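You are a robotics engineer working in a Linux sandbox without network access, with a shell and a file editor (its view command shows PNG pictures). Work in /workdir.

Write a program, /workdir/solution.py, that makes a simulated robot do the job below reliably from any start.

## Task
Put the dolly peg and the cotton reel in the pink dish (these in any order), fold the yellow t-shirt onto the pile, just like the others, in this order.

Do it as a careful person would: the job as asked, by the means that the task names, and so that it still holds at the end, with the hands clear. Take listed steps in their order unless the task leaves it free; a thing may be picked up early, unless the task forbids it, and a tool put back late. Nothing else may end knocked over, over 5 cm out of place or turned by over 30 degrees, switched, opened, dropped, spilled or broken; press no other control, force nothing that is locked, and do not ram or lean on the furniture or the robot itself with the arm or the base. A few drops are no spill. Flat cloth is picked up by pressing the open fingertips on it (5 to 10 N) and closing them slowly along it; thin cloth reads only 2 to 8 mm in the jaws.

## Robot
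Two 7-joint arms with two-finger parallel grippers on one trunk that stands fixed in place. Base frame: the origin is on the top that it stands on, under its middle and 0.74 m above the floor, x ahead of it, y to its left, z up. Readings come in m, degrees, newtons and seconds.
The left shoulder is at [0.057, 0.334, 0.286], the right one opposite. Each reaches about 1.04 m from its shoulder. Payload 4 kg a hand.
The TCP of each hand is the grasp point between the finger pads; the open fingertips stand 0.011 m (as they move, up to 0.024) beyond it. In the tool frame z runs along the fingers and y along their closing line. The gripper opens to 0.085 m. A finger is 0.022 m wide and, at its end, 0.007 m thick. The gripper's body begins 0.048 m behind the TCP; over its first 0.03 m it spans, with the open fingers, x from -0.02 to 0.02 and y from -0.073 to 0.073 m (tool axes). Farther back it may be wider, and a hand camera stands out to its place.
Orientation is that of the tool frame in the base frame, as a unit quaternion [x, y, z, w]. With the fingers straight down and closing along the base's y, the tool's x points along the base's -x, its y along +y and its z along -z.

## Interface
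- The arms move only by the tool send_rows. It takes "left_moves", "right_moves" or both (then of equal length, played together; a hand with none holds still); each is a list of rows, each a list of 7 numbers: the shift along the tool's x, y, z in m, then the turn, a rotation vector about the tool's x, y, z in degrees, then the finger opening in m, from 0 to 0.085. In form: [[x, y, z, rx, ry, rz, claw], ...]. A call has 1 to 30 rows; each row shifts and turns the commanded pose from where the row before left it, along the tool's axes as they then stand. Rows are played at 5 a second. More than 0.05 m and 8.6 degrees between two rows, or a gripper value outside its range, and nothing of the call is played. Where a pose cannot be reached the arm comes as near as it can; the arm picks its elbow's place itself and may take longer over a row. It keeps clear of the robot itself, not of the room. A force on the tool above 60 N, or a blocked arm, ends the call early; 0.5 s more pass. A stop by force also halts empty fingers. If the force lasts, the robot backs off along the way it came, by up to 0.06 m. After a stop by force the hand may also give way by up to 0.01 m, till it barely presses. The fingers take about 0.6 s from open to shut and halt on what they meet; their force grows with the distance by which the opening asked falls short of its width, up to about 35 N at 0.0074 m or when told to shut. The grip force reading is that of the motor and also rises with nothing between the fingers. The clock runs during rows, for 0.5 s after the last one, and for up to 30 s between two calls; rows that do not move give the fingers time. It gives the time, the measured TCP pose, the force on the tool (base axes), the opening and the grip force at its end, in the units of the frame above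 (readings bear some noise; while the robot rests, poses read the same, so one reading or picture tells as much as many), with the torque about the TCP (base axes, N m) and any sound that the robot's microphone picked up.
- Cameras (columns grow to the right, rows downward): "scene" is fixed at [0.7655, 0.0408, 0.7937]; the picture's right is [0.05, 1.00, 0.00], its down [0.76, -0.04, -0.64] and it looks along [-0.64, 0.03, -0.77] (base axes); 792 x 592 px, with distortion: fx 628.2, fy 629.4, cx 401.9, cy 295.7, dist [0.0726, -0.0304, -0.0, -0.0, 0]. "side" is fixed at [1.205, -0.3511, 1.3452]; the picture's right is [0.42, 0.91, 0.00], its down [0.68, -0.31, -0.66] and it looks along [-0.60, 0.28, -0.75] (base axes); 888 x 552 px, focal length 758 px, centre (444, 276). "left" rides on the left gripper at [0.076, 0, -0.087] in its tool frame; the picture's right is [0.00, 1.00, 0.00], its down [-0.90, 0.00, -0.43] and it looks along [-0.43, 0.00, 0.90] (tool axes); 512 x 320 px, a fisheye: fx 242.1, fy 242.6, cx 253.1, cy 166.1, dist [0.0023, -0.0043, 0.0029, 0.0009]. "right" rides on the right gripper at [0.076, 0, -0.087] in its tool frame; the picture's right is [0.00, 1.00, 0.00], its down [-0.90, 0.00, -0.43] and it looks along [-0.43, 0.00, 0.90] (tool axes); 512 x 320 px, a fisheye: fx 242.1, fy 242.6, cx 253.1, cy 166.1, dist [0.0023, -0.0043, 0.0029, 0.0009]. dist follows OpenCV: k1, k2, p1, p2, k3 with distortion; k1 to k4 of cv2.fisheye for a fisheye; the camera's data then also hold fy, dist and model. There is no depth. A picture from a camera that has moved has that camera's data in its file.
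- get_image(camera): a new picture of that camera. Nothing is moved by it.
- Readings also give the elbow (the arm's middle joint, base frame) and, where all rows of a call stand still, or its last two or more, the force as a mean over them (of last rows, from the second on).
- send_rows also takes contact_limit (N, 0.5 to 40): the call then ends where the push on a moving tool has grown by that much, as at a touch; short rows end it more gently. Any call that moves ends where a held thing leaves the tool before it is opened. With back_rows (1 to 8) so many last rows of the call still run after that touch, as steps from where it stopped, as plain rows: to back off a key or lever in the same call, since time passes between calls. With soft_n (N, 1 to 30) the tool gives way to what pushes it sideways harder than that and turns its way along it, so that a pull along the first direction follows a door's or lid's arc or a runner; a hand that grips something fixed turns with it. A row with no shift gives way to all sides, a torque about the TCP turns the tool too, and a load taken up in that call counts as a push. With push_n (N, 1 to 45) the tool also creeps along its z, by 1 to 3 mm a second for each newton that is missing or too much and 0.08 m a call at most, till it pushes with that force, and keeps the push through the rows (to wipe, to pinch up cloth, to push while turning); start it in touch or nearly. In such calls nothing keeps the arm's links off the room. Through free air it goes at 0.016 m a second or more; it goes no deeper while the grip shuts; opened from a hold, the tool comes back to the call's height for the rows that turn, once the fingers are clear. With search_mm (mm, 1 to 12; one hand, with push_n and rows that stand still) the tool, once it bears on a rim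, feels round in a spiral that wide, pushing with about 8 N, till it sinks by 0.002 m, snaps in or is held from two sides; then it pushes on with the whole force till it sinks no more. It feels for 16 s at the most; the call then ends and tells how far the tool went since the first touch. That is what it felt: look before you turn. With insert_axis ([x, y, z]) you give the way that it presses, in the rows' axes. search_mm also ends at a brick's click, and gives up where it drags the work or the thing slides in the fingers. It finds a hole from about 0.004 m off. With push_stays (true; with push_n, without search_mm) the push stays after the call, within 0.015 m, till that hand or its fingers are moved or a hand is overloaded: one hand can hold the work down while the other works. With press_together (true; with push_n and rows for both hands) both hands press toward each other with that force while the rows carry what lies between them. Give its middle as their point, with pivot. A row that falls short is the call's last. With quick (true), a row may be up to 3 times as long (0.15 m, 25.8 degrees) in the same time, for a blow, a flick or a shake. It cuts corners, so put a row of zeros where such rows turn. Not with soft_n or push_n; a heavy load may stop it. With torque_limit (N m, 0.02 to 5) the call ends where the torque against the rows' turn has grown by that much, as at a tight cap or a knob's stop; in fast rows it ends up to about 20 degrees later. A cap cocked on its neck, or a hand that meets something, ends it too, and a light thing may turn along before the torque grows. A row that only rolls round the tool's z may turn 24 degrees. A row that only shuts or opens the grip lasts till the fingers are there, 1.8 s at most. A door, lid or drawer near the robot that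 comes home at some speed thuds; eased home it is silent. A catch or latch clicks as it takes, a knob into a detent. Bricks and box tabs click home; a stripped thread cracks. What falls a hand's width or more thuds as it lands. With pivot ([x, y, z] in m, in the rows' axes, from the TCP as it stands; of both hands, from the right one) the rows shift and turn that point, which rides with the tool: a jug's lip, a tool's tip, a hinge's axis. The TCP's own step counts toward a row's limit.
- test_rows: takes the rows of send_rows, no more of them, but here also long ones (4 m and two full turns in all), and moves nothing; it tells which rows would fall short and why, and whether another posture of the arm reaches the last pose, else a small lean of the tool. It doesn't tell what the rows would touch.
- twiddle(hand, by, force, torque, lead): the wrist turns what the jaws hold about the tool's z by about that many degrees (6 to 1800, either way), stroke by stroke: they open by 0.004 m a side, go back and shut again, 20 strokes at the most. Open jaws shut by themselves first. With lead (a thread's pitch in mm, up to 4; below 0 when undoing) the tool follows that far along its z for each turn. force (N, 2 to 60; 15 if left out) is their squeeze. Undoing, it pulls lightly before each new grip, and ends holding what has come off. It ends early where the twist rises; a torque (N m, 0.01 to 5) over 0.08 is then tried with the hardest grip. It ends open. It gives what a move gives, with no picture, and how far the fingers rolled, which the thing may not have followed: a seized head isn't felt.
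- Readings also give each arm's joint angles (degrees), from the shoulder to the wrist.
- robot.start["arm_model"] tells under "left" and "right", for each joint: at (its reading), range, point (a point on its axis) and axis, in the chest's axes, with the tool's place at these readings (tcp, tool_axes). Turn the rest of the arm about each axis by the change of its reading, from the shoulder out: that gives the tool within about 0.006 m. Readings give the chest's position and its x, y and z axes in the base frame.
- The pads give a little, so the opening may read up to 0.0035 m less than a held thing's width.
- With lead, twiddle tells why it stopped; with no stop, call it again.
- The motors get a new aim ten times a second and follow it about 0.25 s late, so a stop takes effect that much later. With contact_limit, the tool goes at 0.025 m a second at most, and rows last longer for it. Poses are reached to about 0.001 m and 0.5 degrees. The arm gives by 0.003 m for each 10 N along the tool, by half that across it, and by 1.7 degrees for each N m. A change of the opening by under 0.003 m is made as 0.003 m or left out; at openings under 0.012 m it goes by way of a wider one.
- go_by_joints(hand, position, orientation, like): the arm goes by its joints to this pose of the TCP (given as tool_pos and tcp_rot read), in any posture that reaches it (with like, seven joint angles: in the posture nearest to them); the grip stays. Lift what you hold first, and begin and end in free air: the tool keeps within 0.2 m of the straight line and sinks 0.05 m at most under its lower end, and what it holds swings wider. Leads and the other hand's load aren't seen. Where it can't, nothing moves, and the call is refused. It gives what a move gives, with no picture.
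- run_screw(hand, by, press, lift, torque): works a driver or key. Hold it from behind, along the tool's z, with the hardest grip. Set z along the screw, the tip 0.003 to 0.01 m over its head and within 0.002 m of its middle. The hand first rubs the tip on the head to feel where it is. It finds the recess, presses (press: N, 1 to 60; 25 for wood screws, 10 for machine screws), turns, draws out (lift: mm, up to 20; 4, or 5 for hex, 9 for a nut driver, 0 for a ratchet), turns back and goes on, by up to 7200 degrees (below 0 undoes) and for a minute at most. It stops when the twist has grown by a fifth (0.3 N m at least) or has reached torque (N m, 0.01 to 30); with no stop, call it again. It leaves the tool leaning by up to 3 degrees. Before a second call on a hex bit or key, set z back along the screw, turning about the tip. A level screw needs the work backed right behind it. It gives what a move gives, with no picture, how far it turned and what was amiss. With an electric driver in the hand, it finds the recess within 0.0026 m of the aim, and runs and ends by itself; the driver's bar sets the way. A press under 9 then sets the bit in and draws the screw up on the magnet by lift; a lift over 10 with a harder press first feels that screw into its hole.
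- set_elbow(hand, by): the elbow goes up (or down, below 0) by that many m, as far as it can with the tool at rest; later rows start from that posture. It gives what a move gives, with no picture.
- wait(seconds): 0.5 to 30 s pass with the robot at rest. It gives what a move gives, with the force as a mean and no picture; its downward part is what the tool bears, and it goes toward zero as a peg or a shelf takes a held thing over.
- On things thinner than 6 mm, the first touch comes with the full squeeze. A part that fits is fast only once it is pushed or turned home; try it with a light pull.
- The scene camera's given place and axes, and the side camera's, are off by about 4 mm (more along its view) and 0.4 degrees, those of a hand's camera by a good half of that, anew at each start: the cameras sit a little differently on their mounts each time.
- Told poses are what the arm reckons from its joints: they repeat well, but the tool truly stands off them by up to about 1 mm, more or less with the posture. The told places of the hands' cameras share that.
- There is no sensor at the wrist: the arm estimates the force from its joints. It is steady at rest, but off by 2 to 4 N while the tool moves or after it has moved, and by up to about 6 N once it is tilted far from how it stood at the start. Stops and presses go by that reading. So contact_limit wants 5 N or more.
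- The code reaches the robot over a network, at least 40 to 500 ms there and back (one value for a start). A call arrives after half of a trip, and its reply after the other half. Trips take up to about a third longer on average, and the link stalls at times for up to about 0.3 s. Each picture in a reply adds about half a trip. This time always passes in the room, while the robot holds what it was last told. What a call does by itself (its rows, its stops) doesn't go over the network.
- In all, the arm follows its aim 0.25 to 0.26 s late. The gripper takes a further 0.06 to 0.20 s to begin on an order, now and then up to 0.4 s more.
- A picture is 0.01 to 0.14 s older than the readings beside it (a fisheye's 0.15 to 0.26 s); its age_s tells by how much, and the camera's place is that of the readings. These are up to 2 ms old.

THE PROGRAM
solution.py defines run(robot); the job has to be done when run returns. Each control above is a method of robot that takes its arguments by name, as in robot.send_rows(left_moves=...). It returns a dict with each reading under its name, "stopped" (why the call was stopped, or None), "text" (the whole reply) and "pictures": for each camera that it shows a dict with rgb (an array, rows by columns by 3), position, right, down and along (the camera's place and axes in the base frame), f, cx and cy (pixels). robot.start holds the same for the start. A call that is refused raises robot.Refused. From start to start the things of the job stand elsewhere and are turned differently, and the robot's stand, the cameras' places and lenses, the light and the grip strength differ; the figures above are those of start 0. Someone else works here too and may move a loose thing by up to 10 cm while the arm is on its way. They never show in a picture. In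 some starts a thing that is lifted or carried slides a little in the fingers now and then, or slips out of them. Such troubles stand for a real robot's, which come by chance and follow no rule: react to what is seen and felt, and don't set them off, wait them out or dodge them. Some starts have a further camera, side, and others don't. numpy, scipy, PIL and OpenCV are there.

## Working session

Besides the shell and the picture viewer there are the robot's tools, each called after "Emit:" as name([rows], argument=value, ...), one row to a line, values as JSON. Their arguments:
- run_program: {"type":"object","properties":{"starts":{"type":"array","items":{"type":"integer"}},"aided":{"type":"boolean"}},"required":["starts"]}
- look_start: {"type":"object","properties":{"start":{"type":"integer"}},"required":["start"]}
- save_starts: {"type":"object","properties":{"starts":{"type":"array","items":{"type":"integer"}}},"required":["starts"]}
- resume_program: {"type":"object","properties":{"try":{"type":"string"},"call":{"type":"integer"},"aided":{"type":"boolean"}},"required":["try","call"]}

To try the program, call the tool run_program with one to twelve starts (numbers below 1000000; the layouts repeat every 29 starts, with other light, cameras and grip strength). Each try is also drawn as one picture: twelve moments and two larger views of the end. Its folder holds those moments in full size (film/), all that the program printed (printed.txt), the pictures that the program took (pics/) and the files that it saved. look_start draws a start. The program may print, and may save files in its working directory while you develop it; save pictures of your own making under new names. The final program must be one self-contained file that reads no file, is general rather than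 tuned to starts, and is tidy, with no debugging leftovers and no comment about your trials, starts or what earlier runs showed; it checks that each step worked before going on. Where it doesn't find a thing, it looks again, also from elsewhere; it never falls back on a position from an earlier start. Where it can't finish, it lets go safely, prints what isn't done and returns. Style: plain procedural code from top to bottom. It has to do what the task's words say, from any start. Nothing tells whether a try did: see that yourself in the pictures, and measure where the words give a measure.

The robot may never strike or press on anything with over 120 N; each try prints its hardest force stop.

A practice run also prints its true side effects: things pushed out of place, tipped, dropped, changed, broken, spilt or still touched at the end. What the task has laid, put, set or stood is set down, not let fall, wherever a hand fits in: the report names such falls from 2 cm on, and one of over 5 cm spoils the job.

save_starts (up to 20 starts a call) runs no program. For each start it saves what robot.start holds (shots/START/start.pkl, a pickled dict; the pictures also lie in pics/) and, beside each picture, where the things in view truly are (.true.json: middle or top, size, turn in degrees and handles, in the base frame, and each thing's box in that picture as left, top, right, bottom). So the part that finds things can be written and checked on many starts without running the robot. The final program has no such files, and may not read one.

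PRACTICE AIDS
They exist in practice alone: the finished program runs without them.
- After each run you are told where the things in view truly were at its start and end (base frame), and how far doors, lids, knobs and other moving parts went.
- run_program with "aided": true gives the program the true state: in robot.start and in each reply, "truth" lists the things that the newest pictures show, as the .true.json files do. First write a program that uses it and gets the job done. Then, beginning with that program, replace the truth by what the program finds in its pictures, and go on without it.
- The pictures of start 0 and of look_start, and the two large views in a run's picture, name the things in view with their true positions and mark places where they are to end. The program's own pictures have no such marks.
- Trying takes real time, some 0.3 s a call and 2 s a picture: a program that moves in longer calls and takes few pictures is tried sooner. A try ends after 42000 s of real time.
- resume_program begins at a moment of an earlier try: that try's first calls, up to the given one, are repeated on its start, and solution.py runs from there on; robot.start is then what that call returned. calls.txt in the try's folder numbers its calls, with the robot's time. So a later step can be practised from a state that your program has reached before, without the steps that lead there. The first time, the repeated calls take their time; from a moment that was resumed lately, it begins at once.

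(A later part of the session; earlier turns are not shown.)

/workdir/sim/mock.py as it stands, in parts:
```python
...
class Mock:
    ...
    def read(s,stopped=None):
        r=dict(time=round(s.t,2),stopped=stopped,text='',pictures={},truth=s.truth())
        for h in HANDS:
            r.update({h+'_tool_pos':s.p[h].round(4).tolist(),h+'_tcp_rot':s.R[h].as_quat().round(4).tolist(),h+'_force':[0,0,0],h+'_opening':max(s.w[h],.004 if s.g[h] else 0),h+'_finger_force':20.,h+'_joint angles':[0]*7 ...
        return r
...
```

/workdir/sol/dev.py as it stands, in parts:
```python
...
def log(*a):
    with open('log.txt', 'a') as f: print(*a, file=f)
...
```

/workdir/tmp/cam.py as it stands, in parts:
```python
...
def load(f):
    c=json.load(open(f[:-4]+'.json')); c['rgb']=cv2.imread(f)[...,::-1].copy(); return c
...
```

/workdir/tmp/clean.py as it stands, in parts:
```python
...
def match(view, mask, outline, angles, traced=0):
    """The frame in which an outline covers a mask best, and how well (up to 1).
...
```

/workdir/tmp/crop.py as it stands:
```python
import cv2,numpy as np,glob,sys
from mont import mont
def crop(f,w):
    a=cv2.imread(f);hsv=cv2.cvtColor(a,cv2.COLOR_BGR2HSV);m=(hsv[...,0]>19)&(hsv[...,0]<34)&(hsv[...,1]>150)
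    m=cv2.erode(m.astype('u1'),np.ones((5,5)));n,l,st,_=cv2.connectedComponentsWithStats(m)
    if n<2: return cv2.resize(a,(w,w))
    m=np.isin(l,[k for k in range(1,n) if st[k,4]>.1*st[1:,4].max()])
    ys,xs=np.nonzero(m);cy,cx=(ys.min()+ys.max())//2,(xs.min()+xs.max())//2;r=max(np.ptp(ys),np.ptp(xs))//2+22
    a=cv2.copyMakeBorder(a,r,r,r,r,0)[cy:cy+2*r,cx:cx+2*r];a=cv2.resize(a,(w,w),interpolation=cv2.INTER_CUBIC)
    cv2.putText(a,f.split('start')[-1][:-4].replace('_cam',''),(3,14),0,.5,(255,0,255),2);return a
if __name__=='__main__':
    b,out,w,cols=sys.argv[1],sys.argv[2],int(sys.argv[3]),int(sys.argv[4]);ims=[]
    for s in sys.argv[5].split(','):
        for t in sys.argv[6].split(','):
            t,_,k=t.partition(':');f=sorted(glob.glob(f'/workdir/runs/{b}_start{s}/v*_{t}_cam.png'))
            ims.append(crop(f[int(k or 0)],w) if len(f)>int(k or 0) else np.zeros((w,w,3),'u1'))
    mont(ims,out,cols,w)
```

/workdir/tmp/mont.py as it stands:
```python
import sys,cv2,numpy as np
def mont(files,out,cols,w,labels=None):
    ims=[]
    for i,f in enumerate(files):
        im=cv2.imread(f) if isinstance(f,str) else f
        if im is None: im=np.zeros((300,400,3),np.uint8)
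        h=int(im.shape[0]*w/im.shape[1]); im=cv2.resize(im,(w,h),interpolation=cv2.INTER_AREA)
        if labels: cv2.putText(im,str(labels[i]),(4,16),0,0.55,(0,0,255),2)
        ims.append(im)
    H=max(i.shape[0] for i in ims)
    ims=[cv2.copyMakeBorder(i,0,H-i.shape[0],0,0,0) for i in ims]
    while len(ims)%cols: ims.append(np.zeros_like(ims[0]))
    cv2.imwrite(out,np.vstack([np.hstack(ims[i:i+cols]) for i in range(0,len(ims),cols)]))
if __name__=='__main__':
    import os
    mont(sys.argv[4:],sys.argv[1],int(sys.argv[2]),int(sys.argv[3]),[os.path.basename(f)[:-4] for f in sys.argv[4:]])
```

```bash
cd /workdir/runs; f(){ grep -v "^ *#" $1/log.txt | grep -m1 -B$3 -A$4 "$2" | cut -c1-200; }; f 012_start7 "STOP" 26 10; echo ======; grep -v "^ *#" 012_start3/log.txt | sed -n 14,150p | cut -c1-170
```

```text
      r [0.2229, -0.1639, 0.2068] F[-0.8, 1.4, 0.8] o0.0 g33.7 q[28, -2, -16, 129, -1, 53, 2]
46 t=0.0 real=321 take_picture/look_at/find_dish/put_in_dish {'camera': 'right'}
47 t=82.2 real=328 look_at/find_dish/put_in_dish {'right_moves': 1}
      r [0.221, -0.1653, 0.2067] F[-0.1, 1.0, 1.4] o0.0 g33.8 q[28, -2, -16, 129, -1, 53, 2]
48 t=0.0 real=330 take_picture/look_at/find_dish/put_in_dish {'camera': 'right'}
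49 t=84.3 real=336 look_at/find/put_in_dish {'right_moves': 4}
      r [0.3752, -0.1291, 0.2084] F[1.0, 1.6, -0.1] o0.0 g33.9 q[24, 16, -10, 108, 3, 57, -2]
50 t=0.0 real=338 take_picture/look_at/find/put_in_dish {'camera': 'right'}
near peg ((array([ 0.386, -0.122]), np.float64(2.3794457507214997)), np.float64(0.8352587890625001))
51 t=87.6 real=348 take_small/put_in_dish {'right_moves': 10}
      r [0.3887, -0.1247, 0.1535] F[0.7, 0.6, 1.2] o0.0422 g0.0 q[30, 23, 5, 109, -12, 50, -61]
52 t=0.0 real=351 take_picture/take_small/put_in_dish {'camera': 'right'}
53 t=89.1 real=355 take_small/put_in_dish {'right_moves': 2}
      r [0.3862, -0.1248, 0.0835] F[0.6, 0.5, 0.4] o0.0422 g0.2 q[29, 31, 3, 114, -14, 39, -58]
54 t=0.0 real=357 take_picture/take_small/put_in_dish {'camera': 'right'}
55 t=93.3 real=368 take_small/put_in_dish {'right_moves': 2, 'contact_limit': 12}
      r [0.3869, -0.1244, 0.0283] F[0.3, 1.0, -0.7] o0.0422 g0.0 q[27, 38, 1, 116, -16, 30, -56]
56 t=94.8 real=373 take_small/put_in_dish {'right_moves': 2}
      r [0.3878, -0.1248, 0.0287] F[0.3, 0.8, -0.7] o0.0147 g42.1 q[27, 38, 1, 116, -16, 30, -56]
57 t=97.0 real=379 set_in_dish/put_in_dish {'right_moves': 3}
      r [0.3875, -0.1249, 0.0767] F[0.9, 1.5, 0.4] o0.0147 g42.2 q[29, 32, 3, 114, -14, 38, -58]
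58 t=100.5 real=391 set_in_dish/put_in_dish {'right_moves': 14}
      r [0.2157, -0.1501, 0.0766] F[0.2, 1.2, -0.7] o0.0147 g42.1 q[35, 24, -20, 135, 17, 31, -6]
59 t=0.0 real=394 take_picture/set_in_dish/put_in_dish {'camera': 'right'}
60 t=102.4 real=401 set_in_dish/put_in_dish {'right_moves': 1, 'contact_limit': 7}
      r [0.2157, -0.1502, 0.0697] F[0.6, 1.2, -0.4] o0.0147 g41.8 q[36, 25, -19, 136, 18, 29, -7]
      STOP stopped in row 1 (right hand): the force on the tool changed by as much as was asked; the commanded pose now lies on the row's line, as far along as the tool got
61 t=103.8 real=407 set_in_dish/put_in_dish {'right_moves': 2}
      r [0.2157, -0.1501, 0.0707] F[0.1, 1.3, -0.5] o0.0259 g0.0 q[36, 25, -19, 135, 18, 30, -7]
62 t=105.4 real=412 set_in_dish/put_in_dish {'right_moves': 4}
      r [0.2155, -0.1499, 0.154] F[-1.5, 0.8, -0.2] o0.0 g33.1 q[29, 12, -25, 129, 8, 48, 3]
63 t=108.1 real=422 rest/put_in_dish {'right_moves': 9}
      r [0.3806, -0.2596, 0.3841] F[-1.2, 2.3, 0.2] o0.0 g33.1 q[7, 2, -6, 90, 1, 88, -13]
64 t=110.2 real=430 look_at/find_dish/put_in_dish {'right_moves': 6}
      r [0.2217, -0.164, 0.2068] F[0.6, 1.0, -0.1] o0.0 g32.5 q[22, -2, -22, 129, -1, 53, 3]
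65 t=0.0 real=432 take_picture/look_at/find_dish/put_in_dish {'camera': 'right'}
66 t=113.2 real=442 slide_dish/make_room {'right_moves': 3}
======
8 t=0.0 real=68 take_picture/survey {'camera': 'right'}
9 t=25.2 real=78 rest/survey {'left_moves': 6, 'right_moves': 6}
      l [0.3819, 0.2609, 0.3841] F[1.1, 0.5, 0.1] o0.0 g26.8 q[10, 2, -1, 90, 0, 88, -12]
      r [0.3808, -0.2597, 0.3843] F[3.7, -0.5, 1.4] o0.0 g26.3 q[10, 2, -2, 90, 0, 88, -12]
table (array([-0.268, -0.494]), array([0.442, 0.902])) (array([-0.288, -0.514]), array([0.692, 0.932]))
10 t=28.1 real=89 look_at/find/find_pile {'left_moves': 9}
      l [0.1581, 0.5374, 0.3235] F[2.1, 1.2, 1.4] o0.0 g26.0 q[-15, -16, 37, 114, 9, 79, -14]
11 t=0.0 real=90 take_picture/look_at/find/find_pile {'camera': 'left'}
near pile ((array([0.143, 0.541]), np.float64(2.5918139392115793)), np.float64(0.9380068881235418))
pile [0.143 0.541] 328.5
12 t=32.8 real=107 look_at/find {'left_moves': 19}
      l [0.1392, 0.1517, 0.3242] F[1.3, 0.9, 0.6] o0.0 g26.9 q[32, -17, -23, 115, -6, 80, 14]
13 t=0.0 real=110 take_picture/look_at/find {'camera': 'left'}
near shirt ((array([0.143, 0.157]), np.float64(2.4980918409714565)), np.float64(1.0))
14 t=36.4 real=124 rest/find/find_dish {'left_moves': 9}
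      l [0.3786, 0.2603, 0.3837] F[0.9, 0.0, -0.2] o0.0 g26.1 q[10, 2, -2, 91, 0, 87, -12]
15 t=39.9 real=137 look_at/find/find_dish {'right_moves': 14}
      r [0.0214, -0.1674, 0.2076] F[0.1, 0.7, -1.1] o0.0 g26.6 q[48, -17, -40, 136, -13, 58, 23]
16 t=0.0 real=140 take_picture/look_at/find/find_dish {'camera': 'right'}
near dish ((array([ 0.008, -0.157]), np.float64(3.0630528372500483)), np.float64(0.8893219017926735))
17 t=44.6 real=156 rest/find/put_in_dish {'right_moves': 15}
      r [0.3802, -0.2604, 0.3834] F[-1.3, -0.8, 0.7] o0.0 g26.3 q[11, 2, -1, 90, 0, 88, -12]
18 t=46.5 real=163 look_at/find/put_in_dish {'left_moves': 6}
      l [0.374, 0.0884, 0.2062] F[0.9, 2.0, -1.5] o0.0 g25.8 q[26, 19, -15, 104, 6, 58, -6]
19 t=0.0 real=166 take_picture/look_at/find/put_in_dish {'camera': 'left'}
near reel ((array([0.382, 0.076]), np.float64(1.5707963267948966)), np.float64(0.759998779296875))
20 t=48.7 real=174 rest/take_small/put_in_dish {'left_moves': 6}
      l [0.38, 0.2619, 0.3849] F[-0.1, -0.9, 1.1] o0.0 g26.0 q[10, 2, -2, 90, 0, 88, -12]
21 t=51.6 real=184 take_small/put_in_dish {'right_moves': 10}
      r [0.3935, 0.0755, 0.1502] F[0.3, 1.2, -2.1] o0.0581 g0.0 q[35, 55, -11, 56, -11, 92, -41]
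22 t=0.0 real=186 take_picture/take_small/put_in_dish {'camera': 'right'}
23 t=53.0 real=190 take_small/put_in_dish {'right_moves': 2}
      r [0.3924, 0.075, 0.0801] F[-1.7, 0.9, -3.1] o0.0581 g0.0 q[35, 60, -10, 60, -11, 84, -39]
24 t=0.0 real=191 take_picture/take_small/put_in_dish {'camera': 'right'}
25 t=56.0 real=200 take_small/put_in_dish {'right_moves': 2, 'contact_limit': 12}
      r [0.3918, 0.0749, 0.0246] F[-0.1, 1.3, -1.5] o0.0581 g0.0 q[35, 64, -10, 62, -11, 78, -37]
26 t=57.4 real=205 take_small/put_in_dish {'right_moves': 2}
      r [0.3927, 0.0751, 0.0271] F[-0.7, -0.2, 1.9] o0.0301 g34.7 q[35, 64, -10, 62, -11, 78, -37]
27 t=58.8 real=212 set_in_dish/put_in_dish {'right_moves': 3}
      r [0.392, 0.0748, 0.0726] F[-1.2, -0.3, -2.0] o0.0301 g34.9 q[35, 60, -10, 61, -11, 82, -38]
   STRAIN right 1.83 6 / 7 [-0.017 -0.138  0.053  0.969 -0.297 -0.432]
28 t=62.8 real=231 set_in_dish/put_in_dish {'right_moves': 16}
      r [-0.0103, -0.1289, 0.0726] F[1.5, 0.4, -3.4] o0.0301 g35.1 q[67, 36, -27, 128, -2, 43, -35]
29 t=0.0 real=233 take_picture/set_in_dish/put_in_dish {'camera': 'right'}
   STRAIN right 1.83 2 / 3 [-0.017 -0.138  0.173  0.969 -0.297 -0.432]
30 t=64.7 real=242 set_in_dish/put_in_dish {'right_moves': 5}
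      r [-0.0092, -0.1268, 0.1936] F[-0.1, 0.1, -2.1] o0.0301 g35.1 q[58, 20, -36, 120, -8, 68, -35]
31 t=0.0 real=244 take_picture/set_in_dish/put_in_dish {'camera': 'right'}
   STRAIN right 1.81 0 / 3 [-0.016 -0.137  0.173  0.968 -0.299 -0.436]
32 t=66.6 real=252 set_in_dish/put_in_dish {'right_moves': 5}
      r [-0.0107, -0.13, 0.0731] F[0.1, -0.4, -0.2] o0.0301 g34.7 q[67, 37, -27, 128, -3, 44, -35]
33 t=0.0 real=254 take_picture/set_in_dish/put_in_dish {'camera': 'right'}
   STRAIN right 1.7 0 / 3 [-0.018 -0.14   0.052  0.972 -0.299 -0.435]
34 t=68.5 real=262 set_in_dish/put_in_dish {'right_moves': 5}
      r [-0.0104, -0.1304, 0.1949] F[0.6, -0.2, -2.7] o0.0301 g35.1 q[58, 19, -36, 120, -8, 68, -35]
35 t=0.0 real=264 take_picture/set_in_dish/put_in_dish {'camera': 'right'}
   STRAIN right 1.67 2 / 3 [-0.017 -0.14   0.053  0.969 -0.297 -0.432]
36 t=70.4 real=273 set_in_dish/put_in_dish {'right_moves': 5}
      r [-0.0109, -0.1296, 0.0728] F[-2.1, 0.4, -1.6] o0.0301 g34.4 q[67, 37, -27, 128, -3, 43, -35]
37 t=0.0 real=274 take_picture/set_in_dish/put_in_dish {'camera': 'right'}
   STRAIN right 1.73 0 / 3 [-0.018 -0.14   0.052  0.965 -0.299 -0.433]
38 t=72.5 real=284 set_in_dish/put_in_dish {'right_moves': 5}
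      r [-0.0102, -0.1307, 0.1944] F[-0.2, 0.8, -4.6] o0.0301 g34.6 q[58, 19, -36, 120, -8, 68, -35]
39 t=0.0 real=285 take_picture/set_in_dish/put_in_dish {'camera': 'right'}
   STRAIN right 1.64 0 / 4 [-0.017 -0.141  0.174  0.976 -0.294 -0.431]
40 t=74.4 real=294 set_in_dish/put_in_dish {'right_moves': 5, 'contact_limit': 7}
      r [-0.0088, -0.1318, 0.1758] F[-1.3, 0.6, -0.6] o0.0301 g35.2 q[54, 19, -36, 125, -10, 60, -30]
      STOP stopped in row 1 (right hand): the force on the tool changed by as much as was asked; the commanded pose now lies on the row's line, as far along as the tool g
41 t=75.7 real=298 set_in_dish/put_in_dish {'right_moves': 2}
      r [-0.009, -0.1328, 0.176] F[0.1, 1.5, -0.6] o0.0416 g0.1 q[54, 19, -37, 125, -10, 60, -29]
42 t=77.5 real=304 set_in_dish/put_in_dish {'right_moves': 6}
      r [-0.0094, -0.133, 0.1507] F[-2.0, -0.3, -3.8] o0.0 g26.0 q[57, 22, -34, 127, -9, 55, -30]
43 t=80.5 real=313 rest/put_in_dish {'right_moves': 12}
      r [0.3805, -0.2592, 0.3849] F[0.3, -1.0, -0.4] o0.0 g26.3 q[11, 2, -1, 90, 0, 88, -12]
44 t=84.9 real=327 look_at/find_dish/put_in_dish {'right_moves': 15}
      r [0.0139, -0.1739, 0.2073] F[-0.2, 0.2, 1.5] o0.0 g26.6 q[48, -19, -41, 137, -14, 58, 26]
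45 t=0.0 real=328 take_picture/look_at/find_dish/put_in_dish {'camera': 'right'}
46 t=89.5 real=339 rest/put_in_dish {'right_moves': 15}
      r [0.3799, -0.2586, 0.3829] F[-0.7, -0.6, -0.6] o0.0 g26.2 q[11, 2, -2, 90, 0, 88, -12]
47 t=0.0 real=340 take_picture/put_in_dish {'camera': 'left'}
48 t=0.0 real=342 take_picture/put_in_dish {'camera': 'right'}
49 t=94.3 real=352 look_at/find_dish/put_in_dish {'right_moves': 15}
      r [0.0134, -0.1734, 0.2066] F[0.8, -1.2, -3.5] o0.0 g26.8 q[47, -18, -42, 137, -14, 58, 27]
50 t=0.0 real=353 take_picture/look_at/find_dish/put_in_dish {'camera': 'right'}
51 t=97.2 real=361 look_at/find/put_in_dish {'right_moves': 5}
      r [0.1165, -0.0278, 0.2079] F[0.3, -0.9, -1.0] o0.0 g25.9 q[49, 10, -35, 118, 7, 54, -8]
52 t=0.0 real=363 take_picture/look_at/find/put_in_dish {'camera': 'right'}
near reel ((array([ 0.112, -0.007]), np.float64(0.832981395226112)), np.float64(0.9523137283325194))
53 t=100.5 real=373 take_small/put_in_dish {'right_moves': 12}
      r [0.1236, -0.0069, 0.1515] F[-0.6, 0.5, -1.0] o0.0581 g0.1 q[41, 29, -20, 113, -20, 57, -47]
54 t=0.0 real=375 take_picture/take_small/put_in_dish {'camera': 'right'}
55 t=101.9 real=379 take_small/put_in_dish {'right_moves': 2}
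      r [0.125, -0.0104, 0.0804] F[0.3, -0.6, -1.6] o0.0581 g0.0 q[42, 38, -19, 117, -20, 45, -42]
56 t=0.0 real=380 take_picture/take_small/put_in_dish {'camera': 'right'}
57 t=104.9 real=389 take_small/put_in_dish {'right_moves': 2, 'contact_limit': 12}
      r [0.1255, -0.0101, 0.0244] F[0.7, 1.9, -1.8] o0.0581 g0.1 q[42, 46, -19, 118, -20, 37, -40]
58 t=106.7 real=396 take_small/put_in_dish {'right_moves': 2}
      r [0.1255, -0.0103, 0.0247] F[0.8, 1.9, -1.5] o0.0514 g34.8 q[42, 46, -19, 118, -20, 37, -40]
59 t=108.2 real=402 take_small/put_in_dish {'right_moves': 1}
      r [0.1255, -0.0103, 0.0247] F[0.8, 2.0, -1.7] o0.0581 g0.0 q[42, 46, -19, 118, -20, 37, -40]
60 t=109.6 real=406 take_small/put_in_dish {'right_moves': 3}
      r [0.1252, -0.0106, 0.1507] F[-2.1, 0.9, -1.5] o0.0581 g0.1 q[41, 28, -19, 114, -20, 57, -46]
61 t=112.4 real=415 rest/put_in_dish {'right_moves': 11}
      r [0.3813, -0.2607, 0.3844] F[-1.3, 0.9, -0.8] o0.0581 g0.0 q[17, 2, 5, 90, 0, 88, -12]
62 t=0.0 real=417 take_picture/put_in_dish {'camera': 'left'}
63 t=0.0 real=419 take_picture/put_in_dish {'camera': 'right'}
64 t=117.1 real=433 look_at/find_dish/put_in_dish {'right_moves': 15}
      r [0.013, -0.1713, 0.2051] F[-0.8, -0.9, 2.2] o0.0 g28.0 q[55, -16, -38, 137, -11, 56, 21]
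65 t=0.0 real=435 take_picture/look_at/find_dish/put_in_dish {'camera': 'right'}
66 t=119.9 real=443 look_at/find/put_in_dish {'right_moves': 5}
      r [0.1144, -0.0171, 0.2074] F[-1.1, -0.4, -1.0] o0.0 g28.3 q[53, 11, -32, 116, 7, 54, -7]
67 t=0.0 real=445 take_picture/look_at/find/put_in_dish {'camera': 'right'}
near reel ((array([ 0.111, -0.007]), np.float64(0.8253730103078647)), np.float64(0.9711480712890623))
68 t=123.2 real=454 take_small/put_in_dish {'right_moves': 12}
      r [0.1231, -0.0066, 0.1504] F[-0.9, 1.4, 0.4] o0.0577 g0.1 q[43, 28, -17, 113, -21, 57, -45]
69 t=0.0 real=456 take_picture/take_small/put_in_dish {'camera': 'right'}
70 t=125.2 real=462 take_small/put_in_dish {'right_moves': 2}
      r [0.1245, -0.0108, 0.0812] F[-1.4, 0.9, -0.1] o0.0577 g0.0 q[43, 37, -16, 117, -22, 46, -41]
71 t=0.0 real=464 take_picture/take_small/put_in_dish {'camera': 'right'}
72 t=128.3 real=472 take_small/put_in_dish {'right_moves': 2, 'contact_limit': 12}
      r [0.1249, -0.0111, 0.0239] F[-2.2, 1.7, -1.1] o0.0577 g0.1 q[44, 45, -16, 118, -22, 37, -37]
73 t=130.3 real=480 take_small/put_in_dish {'right_moves': 2}
      r [0.1247, -0.0113, 0.0242] F[-2.3, 1.5, -0.7] o0.0511 g34.7 q[44, 45, -16, 118, -22, 37, -37]
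74 t=131.3 real=483 take_small/put_in_dish {'right_moves': 1}
      r [0.1247, -0.0113, 0.0241] F[-2.2, 1.7, -1.1] o0.0581 g0.1 q[44, 45, -16, 118, -22, 37, -37]
75 t=132.5 real=487 take_small/put_in_dish {'right_moves': 3}
      r [0.1256, -0.0106, 0.1514] F[-1.4, 0.8, -2.3] o0.0581 g0.0 q[43, 28, -16, 114, -21, 57, -44]
76 t=135.5 real=495 rest/put_in_dish {'right_moves': 11}
      r [0.3807, -0.259, 0.3836] F[-0.7, 0.5, 0.9] o0.0581 g0.0 q[20, 2, 8, 90, 0, 88, -12]
77 t=0.0 real=497 take_picture/put_in_dish {'camera': 'left'}
78 t=0.0 real=499 take_picture/put_in_dish {'camera': 'right'}
79 t=139.5 real=513 look_at/find_dish/put_in_dish {'right_moves': 15}
      r [0.0134, -0.173, 0.2055] F[0.3, 0.7, 1.1] o0.0 g28.3 q[56, -16, -37, 137, -11, 57, 21]
80 t=0.0 real=515 take_picture/look_at/find_dish/put_in_dish {'camera': 'right'}
81 t=142.3 real=525 look_at/find/put_in_dish {'right_moves': 5}
      r [0.1159, -0.0203, 0.2076] F[-1.5, -0.3, 0.3] o0.0 g28.0 q[53, 10, -31, 117, 6, 54, -7]
82 t=0.0 real=527 take_picture/look_at/find/put_in_dish {'camera': 'right'}
```

```bash
cd /workdir/runs; python - <<'E'
import re
for s,lo,hi in ((6,95,131),(0,80,141),(12,86,125)):
    print('==',s)
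    L=open(f'012_start{s}/log.txt').read().split('\n');cur=''
    for l in L:
        m=re.match(r'(\d+) t=\S+ real=\d+ (\S+)',l)
        if m:
            if cur: print(cur)
            n=int(m[1]);cur=f'{n} {m[2][:22]:22}' if lo<=n<=hi and 'camera' not in l else ''
        elif cur and re.match(r' +[lr] \[',l):
            p=eval(l[l.index('['):l.index(']')+1]);cur+=' %s(%.2f %.2f %.2f) %s'%(l.split()[0],*p,l[l.index('q['):].replace(', ',' '))
E
```

```text
== 6
95 carry/lay_flat/fold_si l(0.30 0.18 0.04) q[31 29 -5 135 14 18 41] r(0.21 -0.11 0.04) q[60 29 8 135 -14 21 -129]
96 let_go/put_down/fold_s l(0.30 0.18 0.04) q[31 29 -5 135 14 18 41] r(0.21 -0.11 0.04) q[60 29 8 135 -14 21 -129]
97 let_go/put_down/fold_s l(0.30 0.18 0.15) q[24 12 -12 127 7 43 48] r(0.21 -0.11 0.15) q[66 12 15 128 -6 46 -137]
98 look_over/fold_sides/s l(0.34 -0.00 0.42) q[43 18 -10 64 3 98 -2] r(0.38 -0.34 0.38) q[38 0 40 92 0 88 -2]
100 look_over/fold_sides/s l(0.29 0.07 0.42) q[39 5 -10 80 1 94 0] r(0.38 -0.26 0.38) q[44 1 32 92 0 87 -12]
103 pinch/lay_flat/fold_si l(0.46 0.17 0.03) q[19 40 -4 109 4 32 49] r(0.41 -0.08 0.03) q[54 42 28 111 -33 36 -80]
104 pinch/lay_flat/fold_si l(0.46 0.17 0.03) q[20 41 -4 108 5 31 49] r(0.41 -0.08 0.03) q[53 42 27 111 -34 35 -79]
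105 carry/lay_flat/fold_si l(0.59 0.15 0.32) q[13 33 -8 59 2 85 70] r(0.59 -0.10 0.23) q[46 42 44 69 -28 77 -94]
107 carry/lay_flat/fold_si l(0.06 0.15 0.05) q[62 34 -21 137 6 30 3] r(0.15 -0.10 0.04) q[80 31 28 137 -43 31 -104]
109 carry/lay_flat/fold_si l(0.30 0.15 0.04) q[29 31 -11 131 16 21 37] r(0.21 -0.10 0.04) q[79 32 32 134 -39 28 -104]
110 let_go/put_down/fold_s l(0.30 0.15 0.04) q[29 31 -11 131 16 21 37] r(0.21 -0.10 0.04) q[79 32 32 134 -39 28 -104]
111 let_go/put_down/fold_s l(0.30 0.15 0.15) q[21 15 -19 124 8 44 45] r(0.21 -0.10 0.15) q[94 16 48 127 -17 49 -124]
112 look_over/fold_sides/s l(0.34 -0.00 0.42) q[38 18 -18 64 5 98 -4] r(0.38 -0.34 0.38) q[97 -18 78 93 17 90 -23]
114 look_over/fold_sides/s l(0.29 0.07 0.42) q[33 6 -17 80 2 95 -1] r(0.38 -0.26 0.38) q[112 -12 86 92 12 89 -26]
117 pinch/lay_flat/fold_si l(0.46 0.21 0.03) q[13 38 -6 112 7 29 47] r(0.41 -0.05 0.03) q[176 -71 103 107 75 73 -168]
118 pinch/lay_flat/fold_si l(0.46 0.21 0.03) q[13 39 -5 113 7 28 46] r(0.41 -0.05 0.03) q[176 -71 104 107 75 72 -168]
119 carry/lay_flat/fold_si l(0.58 0.16 0.58) q[12 20 -12 37 4 96 70] r(0.54 -0.11 0.49) q[175 -39 90 46 57 113 -140]
120 carry/lay_flat/fold_si l(0.59 0.15 0.32) q[13 35 -11 56 6 89 68] r(0.59 -0.11 0.23) q[171 -58 99 69 59 92 -148]
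122 carry/lay_flat/fold_si l(0.19 0.15 0.16) q[29 5 -27 135 5 43 31] r(0.28 -0.11 0.13) q[175 -28 117 129 39 43 -175]
123 carry/lay_flat/fold_si l(0.16 0.15 0.13) q[41 11 -23 137 7 40 20] r(0.27 -0.11 0.13) q[175 -28 117 130 39 43 -175]
124 carry/lay_flat/fold_si l(0.14 0.15 0.11) q[46 16 -24 138 8 37 15] r(0.27 -0.11 0.12) q[175 -28 117 130 39 42 -175]
125 carry/lay_flat/fold_si l(0.12 0.15 0.09) q[49 21 -23 138 8 35 10] r(0.27 -0.11 0.12) q[175 -28 117 130 39 42 -175]
126 carry/lay_flat/fold_si l(0.10 0.15 0.08) q[52 24 -23 138 9 33 8] r(0.26 -0.11 0.12) q[175 -29 116 131 38 42 -175]
127 carry/lay_flat/fold_si l(0.09 0.15 0.07) q[54 27 -23 138 8 32 6] r(0.26 -0.11 0.12) q[175 -29 117 131 38 42 -175]
128 carry/lay_flat/fold_si l(0.08 0.15 0.06) q[56 29 -22 138 9 31 4] r(0.26 -0.11 0.12) q[176 -29 117 131 38 41 -176]
129 carry/lay_flat/fold_si l(0.08 0.15 0.06) q[58 31 -22 138 8 30 4] r(0.25 -0.11 0.12) q[175 -30 117 132 38 41 -176]
131 carry/lay_flat/fold_si l(0.10 0.15 0.07) q[53 26 -23 137 8 34 7] r(0.25 -0.11 0.11) q[175 -29 117 132 38 41 -176]
== 0
81 draw_out/fold_sides/sh l(0.21 0.20 0.32) q[12 -16 -20 115 -5 80 11] r(0.54 -0.38 0.38) q[-12 24 -10 62 4 94 -4]
82 pinch/draw_out/fold_si l(0.26 0.20 0.04) q[21 32 -16 133 16 30 -17]
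83 pinch/draw_out/fold_si l(0.25 0.20 0.03) q[22 34 -15 134 17 26 -18]
84 carry/draw_out/fold_si l(0.32 0.20 0.13) q[3 17 -28 128 13 37 -8]
85 carry/draw_out/fold_si l(0.33 0.26 0.07) q[-6 25 -24 134 20 26 -2]
86 look_at/draw_out/fold_ r(0.32 -0.11 0.27) q[13 9 -31 106 5 66 -5]
89 pinch/draw_out/fold_si r(0.19 -0.05 0.03) q[59 32 -8 131 14 17 -61]
90 pinch/draw_out/fold_si r(0.19 -0.05 0.03) q[59 33 -8 131 14 16 -61]
91 carry/draw_out/fold_si l(0.36 0.18 0.23) q[-9 11 -42 113 9 57 -4] r(0.36 -0.14 0.23) q[31 10 -3 112 2 56 -17]
92 carry/draw_out/fold_si l(0.18 0.17 0.04) q[34 34 -28 137 29 32 -54] r(0.18 -0.13 0.04) q[58 30 -5 136 10 25 -54]
93 let_go/put_down/fold_s l(0.18 0.17 0.04) q[34 34 -28 137 29 32 -53] r(0.18 -0.13 0.04) q[58 30 -5 136 10 25 -53]
94 let_go/put_down/fold_s l(0.18 0.16 0.15) q[21 17 -40 128 12 56 -37] r(0.18 -0.13 0.15) q[54 12 -9 127 4 51 -48]
95 look_over/fold_sides/s l(0.35 -0.00 0.42) q[23 23 -44 63 16 100 -13] r(0.38 -0.34 0.38) q[20 0 22 92 0 88 -3]
97 look_over/fold_sides/s l(0.28 0.08 0.42) q[9 6 -44 81 4 95 -4] r(0.38 -0.26 0.38) q[27 1 15 91 0 87 -11]
99 look_over/fold_sides/s l(0.22 0.14 0.42) q[2 -10 -36 92 -6 96 12] r(0.38 -0.26 0.38) q[27 2 15 91 0 88 -12]
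102 draw_out/fold_sides/sh l(0.22 0.14 0.42) q[2 -10 -36 92 -6 96 12] r(0.54 -0.38 0.38) q[9 24 27 63 -11 95 8]
103 pinch/draw_out/fold_si l(0.17 -0.14 0.04) q[48 56 -50 96 52 54 62]
104 pinch/draw_out/fold_si l(0.17 -0.14 0.03) q[48 56 -49 97 53 53 61]
105 carry/draw_out/fold_si l(0.32 0.26 0.07) q[-20 37 -56 135 59 41 98]
106 look_at/draw_out/fold_ r(0.32 -0.11 0.26) q[42 7 2 107 0 66 0]
109 pinch/draw_out/fold_si r(0.41 -0.15 0.03) q[44 38 23 117 -29 30 -104]
110 pinch/draw_out/fold_si r(0.41 -0.15 0.03) q[43 39 22 117 -30 29 -103]
111 carry/draw_out/fold_si l(0.32 0.22 0.20) q[-104 -6 -127 126 3 47 155] r(0.32 -0.18 0.20) q[68 7 43 124 -7 50 -125]
112 carry/draw_out/fold_si l(0.18 0.21 0.04) q[-115 -37 -146 136 -25 37 170] r(0.18 -0.18 0.04) q[65 32 26 138 -30 32 -117]
113 let_go/put_down/fold_s l(0.18 0.21 0.04) q[-115 -37 -146 136 -25 37 170] r(0.18 -0.18 0.04) q[65 32 26 138 -30 33 -117]
114 let_go/put_down/fold_s l(0.19 0.20 0.15) q[-105 -20 -137 127 -10 61 156] r(0.19 -0.17 0.15) q[76 14 37 130 -12 56 -134]
115 look_over/fold_sides/s l(0.34 -0.00 0.42) q[-95 -30 -106 63 -29 106 27] r(0.38 -0.34 0.38) q[54 0 56 93 1 88 -3]
117 look_over/fold_sides/s l(0.29 0.08 0.42) q[-74 -16 -95 80 -17 98 24] r(0.38 -0.26 0.38) q[58 1 48 92 -1 88 -10]
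119 look_over/fold_sides/s l(0.24 0.15 0.42) q[-60 15 -123 91 13 97 -16] r(0.38 -0.26 0.38) q[59 0 48 92 0 87 -11]
122 pinch/lay_flat/fold_si l(0.47 -0.09 0.03) q[28 60 -37 74 38 59 -110] r(0.18 -0.18 0.03) q[64 36 24 135 -27 35 22]
123 pinch/lay_flat/fold_si l(0.47 -0.09 0.03) q[28 60 -37 75 38 58 -110] r(0.18 -0.18 0.03) q[64 36 23 136 -28 33 22]
124 carry/lay_flat/fold_si l(0.59 0.14 0.32) q[5 38 -33 56 20 89 -122] r(0.59 -0.16 0.24) q[41 41 46 68 -28 81 92]
126 carry/lay_flat/fold_si l(0.07 0.13 0.04) q[49 35 -29 137 11 27 -175] r(0.15 -0.15 0.04) q[81 34 35 138 -37 36 77]
128 carry/lay_flat/fold_si l(0.29 0.13 0.04) q[33 31 -10 130 14 22 -145] r(0.21 -0.16 0.04) q[75 33 35 137 -36 30 81]
129 let_go/put_down/fold_s l(0.29 0.13 0.04) q[33 31 -10 130 14 22 -145] r(0.21 -0.16 0.04) q[75 33 35 137 -36 30 81]
130 let_go/put_down/fold_s l(0.29 0.13 0.15) q[25 16 -19 123 7 45 -138] r(0.21 -0.15 0.15) q[92 16 53 129 -14 52 60]
131 look_over/fold_sides/s l(0.34 -0.00 0.42) q[22 23 -47 63 17 100 -13] r(0.38 -0.34 0.38) q[79 -3 78 93 3 88 -5]
133 look_over/fold_sides/s l(0.29 0.07 0.42) q[8 8 -48 79 6 95 -6] r(0.38 -0.26 0.38) q[81 1 71 92 -1 88 -9]
136 pinch/fold_far_side/fo l(0.47 0.09 0.03) q[6 50 -38 100 42 45 26] r(0.35 -0.21 0.03) q[43 34 29 133 -45 23 112]
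137 pinch/fold_far_side/fo l(0.47 0.09 0.03) q[7 50 -38 101 43 44 26] r(0.35 -0.21 0.03) q[42 35 27 133 -45 22 112]
138 carry/fold_far_side/fo l(0.32 0.10 0.04) q[17 38 -34 125 45 30 6] r(0.41 -0.22 0.04) q[41 37 33 122 -39 31 109]
139 let_go/put_down/fold_s l(0.32 0.10 0.04) q[17 38 -34 125 45 30 6] r(0.41 -0.22 0.04) q[41 37 32 122 -39 31 109]
140 let_go/put_down/fold_s l(0.32 0.10 0.15) q[3 26 -52 118 28 48 20] r(0.41 -0.22 0.15) q[52 24 46 117 -24 48 96]
141 look_over/fold_in_half l(0.38 0.38 0.38) q[-38 3 -31 90 2 88 0] r(0.34 0.01 0.40) q[85 22 57 69 -19 98 18]
== 12
86 slide_dish/make_room   r(0.11 -0.20 0.04) q[92 46 50 138 -42 52 43]
87 slide_dish/make_room   r(0.11 -0.20 0.04) q[91 46 50 139 -42 51 44]
88 slide_dish/make_room   r(0.38 -0.34 0.05) q[57 51 53 121 -18 39 80]
89 slide_dish/make_room   r(0.37 -0.34 0.05) q[58 51 53 122 -18 38 80]
90 slide_dish/make_room   r(0.37 -0.34 0.15) q[66 40 66 118 -8 53 79]
91 rest/slide_dish/make_r r(0.38 -0.26 0.38) q[86 24 107 92 -23 95 21]
92 look_at/find_dish/slid r(0.28 -0.34 0.21) q[89 22 118 132 -22 60 38]
94 rest/find/fold_sides   r(0.38 -0.26 0.38) q[86 24 108 92 -23 96 21]
95 look_at/find/fold_side l(0.29 0.24 0.32) q[23 -8 1 111 0 77 1]
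98 draw_out/fold_sides/sh l(0.29 0.24 0.32) q[23 -8 1 111 0 78 1] r(0.54 -0.34 0.38) q[36 36 78 64 -36 104 26]
99 pinch/draw_out/fold_si l(0.32 0.24 0.04) q[21 30 1 133 1 21 11]
100 pinch/draw_out/fold_si l(0.32 0.24 0.03) q[21 31 1 134 1 19 11]
101 carry/draw_out/fold_si l(0.32 -0.08 0.53) q[50 19 -12 44 5 104 -28]
102 carry/draw_out/fold_si l(0.32 -0.08 0.53) q[50 19 -12 44 5 104 -28]
103 carry/draw_out/fold_si l(0.33 0.26 0.07) q[10 23 -5 134 3 24 15]
104 look_at/draw_out/fold_ r(0.33 -0.11 0.27) q[104 24 89 108 -25 73 32]
107 pinch/draw_out/fold_si r(0.34 -0.07 0.03) q[75 44 48 120 -53 40 82]
108 pinch/draw_out/fold_si r(0.34 -0.07 0.03) q[75 45 47 120 -54 39 82]
109 carry/draw_out/fold_si l(0.33 0.18 0.21) q[20 6 -12 120 3 51 -2] r(0.33 -0.14 0.21) q[98 27 85 118 -30 63 75]
110 carry/draw_out/fold_si l(0.18 0.17 0.04) q[38 31 -14 137 9 28 -27] r(0.18 -0.13 0.04) q[107 45 65 138 -54 44 74]
111 let_go/put_down/fold_s l(0.18 0.17 0.04) q[38 32 -14 137 9 28 -27] r(0.18 -0.13 0.04) q[107 45 65 138 -54 45 74]
112 let_go/put_down/fold_s l(0.19 0.16 0.15) q[32 14 -19 128 2 54 -20] r(0.18 -0.12 0.15) q[124 33 88 130 -30 61 56]
113 look_over/fold_sides/s l(0.35 -0.00 0.42) q[35 20 -22 63 7 99 -6] r(0.38 -0.34 0.39) q[82 15 106 93 -14 91 19]
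115 look_over/fold_sides/s l(0.29 0.07 0.42) q[29 5 -21 81 2 94 -1] r(0.38 -0.26 0.38) q[90 20 105 92 -19 93 16]
117 look_over/fold_sides/s l(0.23 0.13 0.42) q[26 -8 -19 92 -2 95 4] r(0.38 -0.26 0.38) q[88 20 104 92 -19 93 15]
120 pinch/lay_flat/fold_si l(0.15 0.19 0.04) q[63 44 -29 134 42 48 -20] r(0.19 -0.14 0.03) q[98 43 55 136 -49 40 67]
121 pinch/lay_flat/fold_si l(0.15 0.19 0.03) q[63 45 -28 135 44 46 -22] r(0.18 -0.14 0.03) q[96 43 53 137 -51 38 68]
122 carry/lay_flat/fold_si l(0.59 0.15 0.32) q[3 38 -34 56 20 89 60] r(0.59 -0.18 0.24) q[165 -44 122 73 37 79 50]
124 carry/lay_flat/fold_si l(0.10 0.14 0.07) q[47 28 -33 136 18 35 -5] r(0.19 -0.17 0.07) q[175 -59 96 139 59 67 -32]
125 carry/lay_flat/fold_si l(0.09 0.14 0.06) q[50 32 -31 137 19 32 -7] r(0.19 -0.17 0.07) q[175 -59 96 139 59 67 -32]
```

```bash
cd /workdir/tmp; cat > cal.py <<'E'
import re,ast,sys,glob,pickle,numpy as np
np.set_printoptions(precision=3,suppress=True,linewidth=220)
b=sys.argv[1]
D=pickle.load(open(f'data{b}.pkl','rb'))
for run in sorted(glob.glob(f'../runs/{b}_start*')):
    L=open(run+'/log.txt').read().split('\n');n=0;P={};g=None
    for i,l in enumerate(L):
        m=re.match(r'(\d+) t=',l)
        if m: n=int(m[1])
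        if re.match(r' +[lr] \[',l): P[l.split()[0]]=np.array(ast.literal_eval(l[l.index('['):l.index(']')+1]))
        if l.startswith('grips'): g=np.array(l[l.index('[')+1:l.index(']')].split(),float)
        if l.startswith('SHOW look'): look=l.split('{')[0][10:22]
        if l.startswith('SHOW hang'): H=ast.literal_eval(l[l.index('{'):])
        if l.startswith('SHOW laid'):
            t=ast.literal_eval(l[l.index('{'):]);C=np.array(t['own_corners']);nk=np.array(t['neck'])
            s,h=(P['l'],P['r']) if nk[1]>C[:2,1].mean() else (P['r'],P['l'])
            nh,fh=C[np.argsort(C[:2,0])];nt,ft=C[2+np.argsort(C[2:,0])]
            if abs(nk[1]-C[:2,1].mean())<.3: continue
            d=[d for d in D if d['run']==run.split('/')[-1] and d['n']>n][:1]
            e=''
            if d:
                d=d[0];X=d['view']['xy'][d['mask']];T=d['truth'];k=np.array(T['neck']);c=np.array(T['own_corners'])[:2];f=c[np.argmax(c[:,0])];sg=np.sign(k[1]-f[1])
                ed=lambda y:X[np.abs(X[:,1]-y)<.005,0].min(initial=9)
                e='near edge: neck-%.3f  farhem-%.3f | x %.3f %.3f'%(k[0]-ed(k[1]-sg*.06),f[0]-ed(f[1]+sg*.05),ed(k[1]-sg*.06),ed(f[1]+sg*.05))
            print(run[-7:],look,'grips',g,'span %.3f'%abs(s[1]-h[1]),'| neck-hand %.3f tip-hand %s farhem-hand %.3f dy %.3f hem-hand %s'%(nk[0]-s[0],(nt-s)[:2],fh[0]-h[0],(fh[1]-h[1])*np.sign(s[1]-h[1]),(nh-h)[:2]),e)
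E
python cal.py 012; python crop.py 012 g.png 300 6 0,7,10,2,5,1 hang:0,laid:0,hang:1,laid:1,hang:2,laid:2
```

```text
_start0 0.67 0.66 1  grips [0.196 0.093 0.117 0.389] span 0.288 | neck-hand 0.206 tip-hand [-0.002  0.024] farhem-hand 0.204 dy -0.080 hem-hand [ 0.001 -0.02 ] near edge: neck-0.109  farhem-0.191 | x 0.177 0.169
_start1 0.68 0.74 1  grips [0.191 0.1   0.117 0.394] span 0.289 | neck-hand 0.228 tip-hand [0.012 0.015] farhem-hand 0.219 dy -0.025 hem-hand [-0.005 -0.015] near edge: neck-0.124  farhem-0.200 | x 0.184 0.176
_start1 0.54 0.74 0  grips [0.195 0.082 0.117 0.422] span 0.325 | neck-hand 0.109 tip-hand [0.097 0.   ] farhem-hand 0.150 dy -0.032 hem-hand [ 0.009 -0.003] near edge: neck-0.012  farhem-0.135 | x 0.188 0.176
_start1 0.65 0.57 0  grips [0.196 0.095 0.117 0.373] span 0.269 | neck-hand 0.217 tip-hand [0.002 0.012] farhem-hand 0.241 dy -0.029 hem-hand [-0.007 -0.017] near edge: neck-0.115  farhem-0.227 | x 0.183 0.171
start10 0.71 0.68 1  grips [0.196 0.097 0.117 0.377] span 0.294 | neck-hand 0.223 tip-hand [-0.009 -0.006] farhem-hand 0.167 dy -0.083 hem-hand [0.003 0.006] near edge: neck-0.128  farhem-0.120 | x 0.185 0.197
start10 0.75 0.84 0  grips [0.198 0.091 0.117 0.406] span 0.328 | neck-hand 0.211 tip-hand [-0.006 -0.015] farhem-hand 0.261 dy -0.011 hem-hand [ 0.002 -0.012] near edge: neck-0.112  farhem-0.241 | x 0.185 0.173
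start10 0.80 0.85 1  grips [0.196 0.089 0.117 0.387] span 0.319 | neck-hand 0.183 tip-hand [-0.006 -0.003] farhem-hand 0.266 dy -0.022 hem-hand [-0.001 -0.003] near edge: neck-0.091  farhem-0.247 | x 0.177 0.175
start13 0.72 0.60 0  grips [0.199 0.091 0.117 0.357] span 0.264 | neck-hand 0.199 tip-hand [-0.007 -0.   ] farhem-hand 0.161 dy -0.094 hem-hand [-0.003  0.015] near edge: neck-0.104  farhem-0.120 | x 0.171 0.197
_start2 0.71 0.73 0  grips [0.197 0.097 0.117 0.373] span 0.281 | neck-hand 0.194 tip-hand [ 0.001 -0.01 ] farhem-hand 0.200 dy -0.097 hem-hand [0.001 0.009] near edge: neck-0.167  farhem-0.111 | x 0.215 0.259
_start2 0.56 0.84 1  grips [0.194 0.095 0.117 0.407] span 0.322 | neck-hand 0.123 tip-hand [ 0.056 -0.006] farhem-hand 0.203 dy -0.023 hem-hand [0.01  0.012] near edge: neck-0.015  farhem-0.190 | x 0.189 0.165
_start2 0.74 0.80 1  grips [0.199 0.083 0.117 0.394] span 0.324 | neck-hand 0.226 tip-hand [-0.001 -0.004] farhem-hand 0.289 dy -0.012 hem-hand [-0.002  0.009] near edge: neck-0.114  farhem-0.261 | x 0.187 0.183
start22 0.60 0.64 0  grips [0.167 0.059 0.117 0.311] span 0.244 | neck-hand 0.221 tip-hand [-0.01  -0.003] farhem-hand 0.284 dy -0.066 hem-hand [ 0.004 -0.02 ] near edge: neck-0.142  farhem-0.262 | x 0.185 0.175
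start22 0.56 0.75 0  grips [0.158 0.059 0.117 0.356] span 0.285 | neck-hand 0.139 tip-hand [0.062 0.042] farhem-hand 0.237 dy -0.007 hem-hand [-0.003 -0.017] 
_start3 0.64 0.62 0  grips [0.203 0.089 0.117 0.387] span 0.289 | neck-hand 0.083 tip-hand [0.064 0.005] farhem-hand 0.039 dy 0.016 hem-hand [0.006 0.006] 
_start5 0.64 0.56 0  grips [0.203 0.091 0.117 0.379] span 0.278 | neck-hand 0.206 tip-hand [-0.005  0.015] farhem-hand 0.199 dy 0.065 hem-hand [ 0.003 -0.011] near edge: neck-0.101  farhem-0.179 | x 0.176 0.172
_start5 0.66 0.70 0  grips [0.202 0.083 0.117 0.389] span 0.295 | neck-hand 0.060 tip-hand [0.107 0.001] farhem-hand 0.148 dy -0.030 hem-hand [ 0.034 -0.007] near edge: neck-0.046  farhem-0.146 | x 0.183 0.163
_start5 0.63 0.56 1  grips [0.193 0.087 0.117 0.391] span 0.292 | neck-hand 0.210 tip-hand [-0.003  0.02 ] farhem-hand 0.260 dy -0.030 hem-hand [-0.002 -0.016] near edge: neck-0.110  farhem-0.242 | x 0.176 0.172
_start5 0.60 0.89 1  grips [0.158 0.061 0.117 0.392] span 0.321 | neck-hand 0.177 tip-hand [ 0.035 -0.003] farhem-hand 0.286 dy -0.027 hem-hand [-0.002 -0.01 ] 
_start6 0.58 0.65 0  grips [0.208 0.077 0.117 0.337] span 0.258 | neck-hand 0.192 tip-hand [0.008 0.007] farhem-hand 0.191 dy -0.017 hem-hand [ 0.001 -0.013] near edge: neck-0.110  farhem-0.241 | x 0.154 0.204
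_start7 0.71 0.59 1  grips [0.194 0.091 0.117 0.378] span 0.281 | neck-hand 0.204 tip-hand [-0.002  0.02 ] farhem-hand 0.194 dy -0.071 hem-hand [-0.002 -0.013] near edge: neck-0.109  farhem-0.181 | x 0.174 0.164
```

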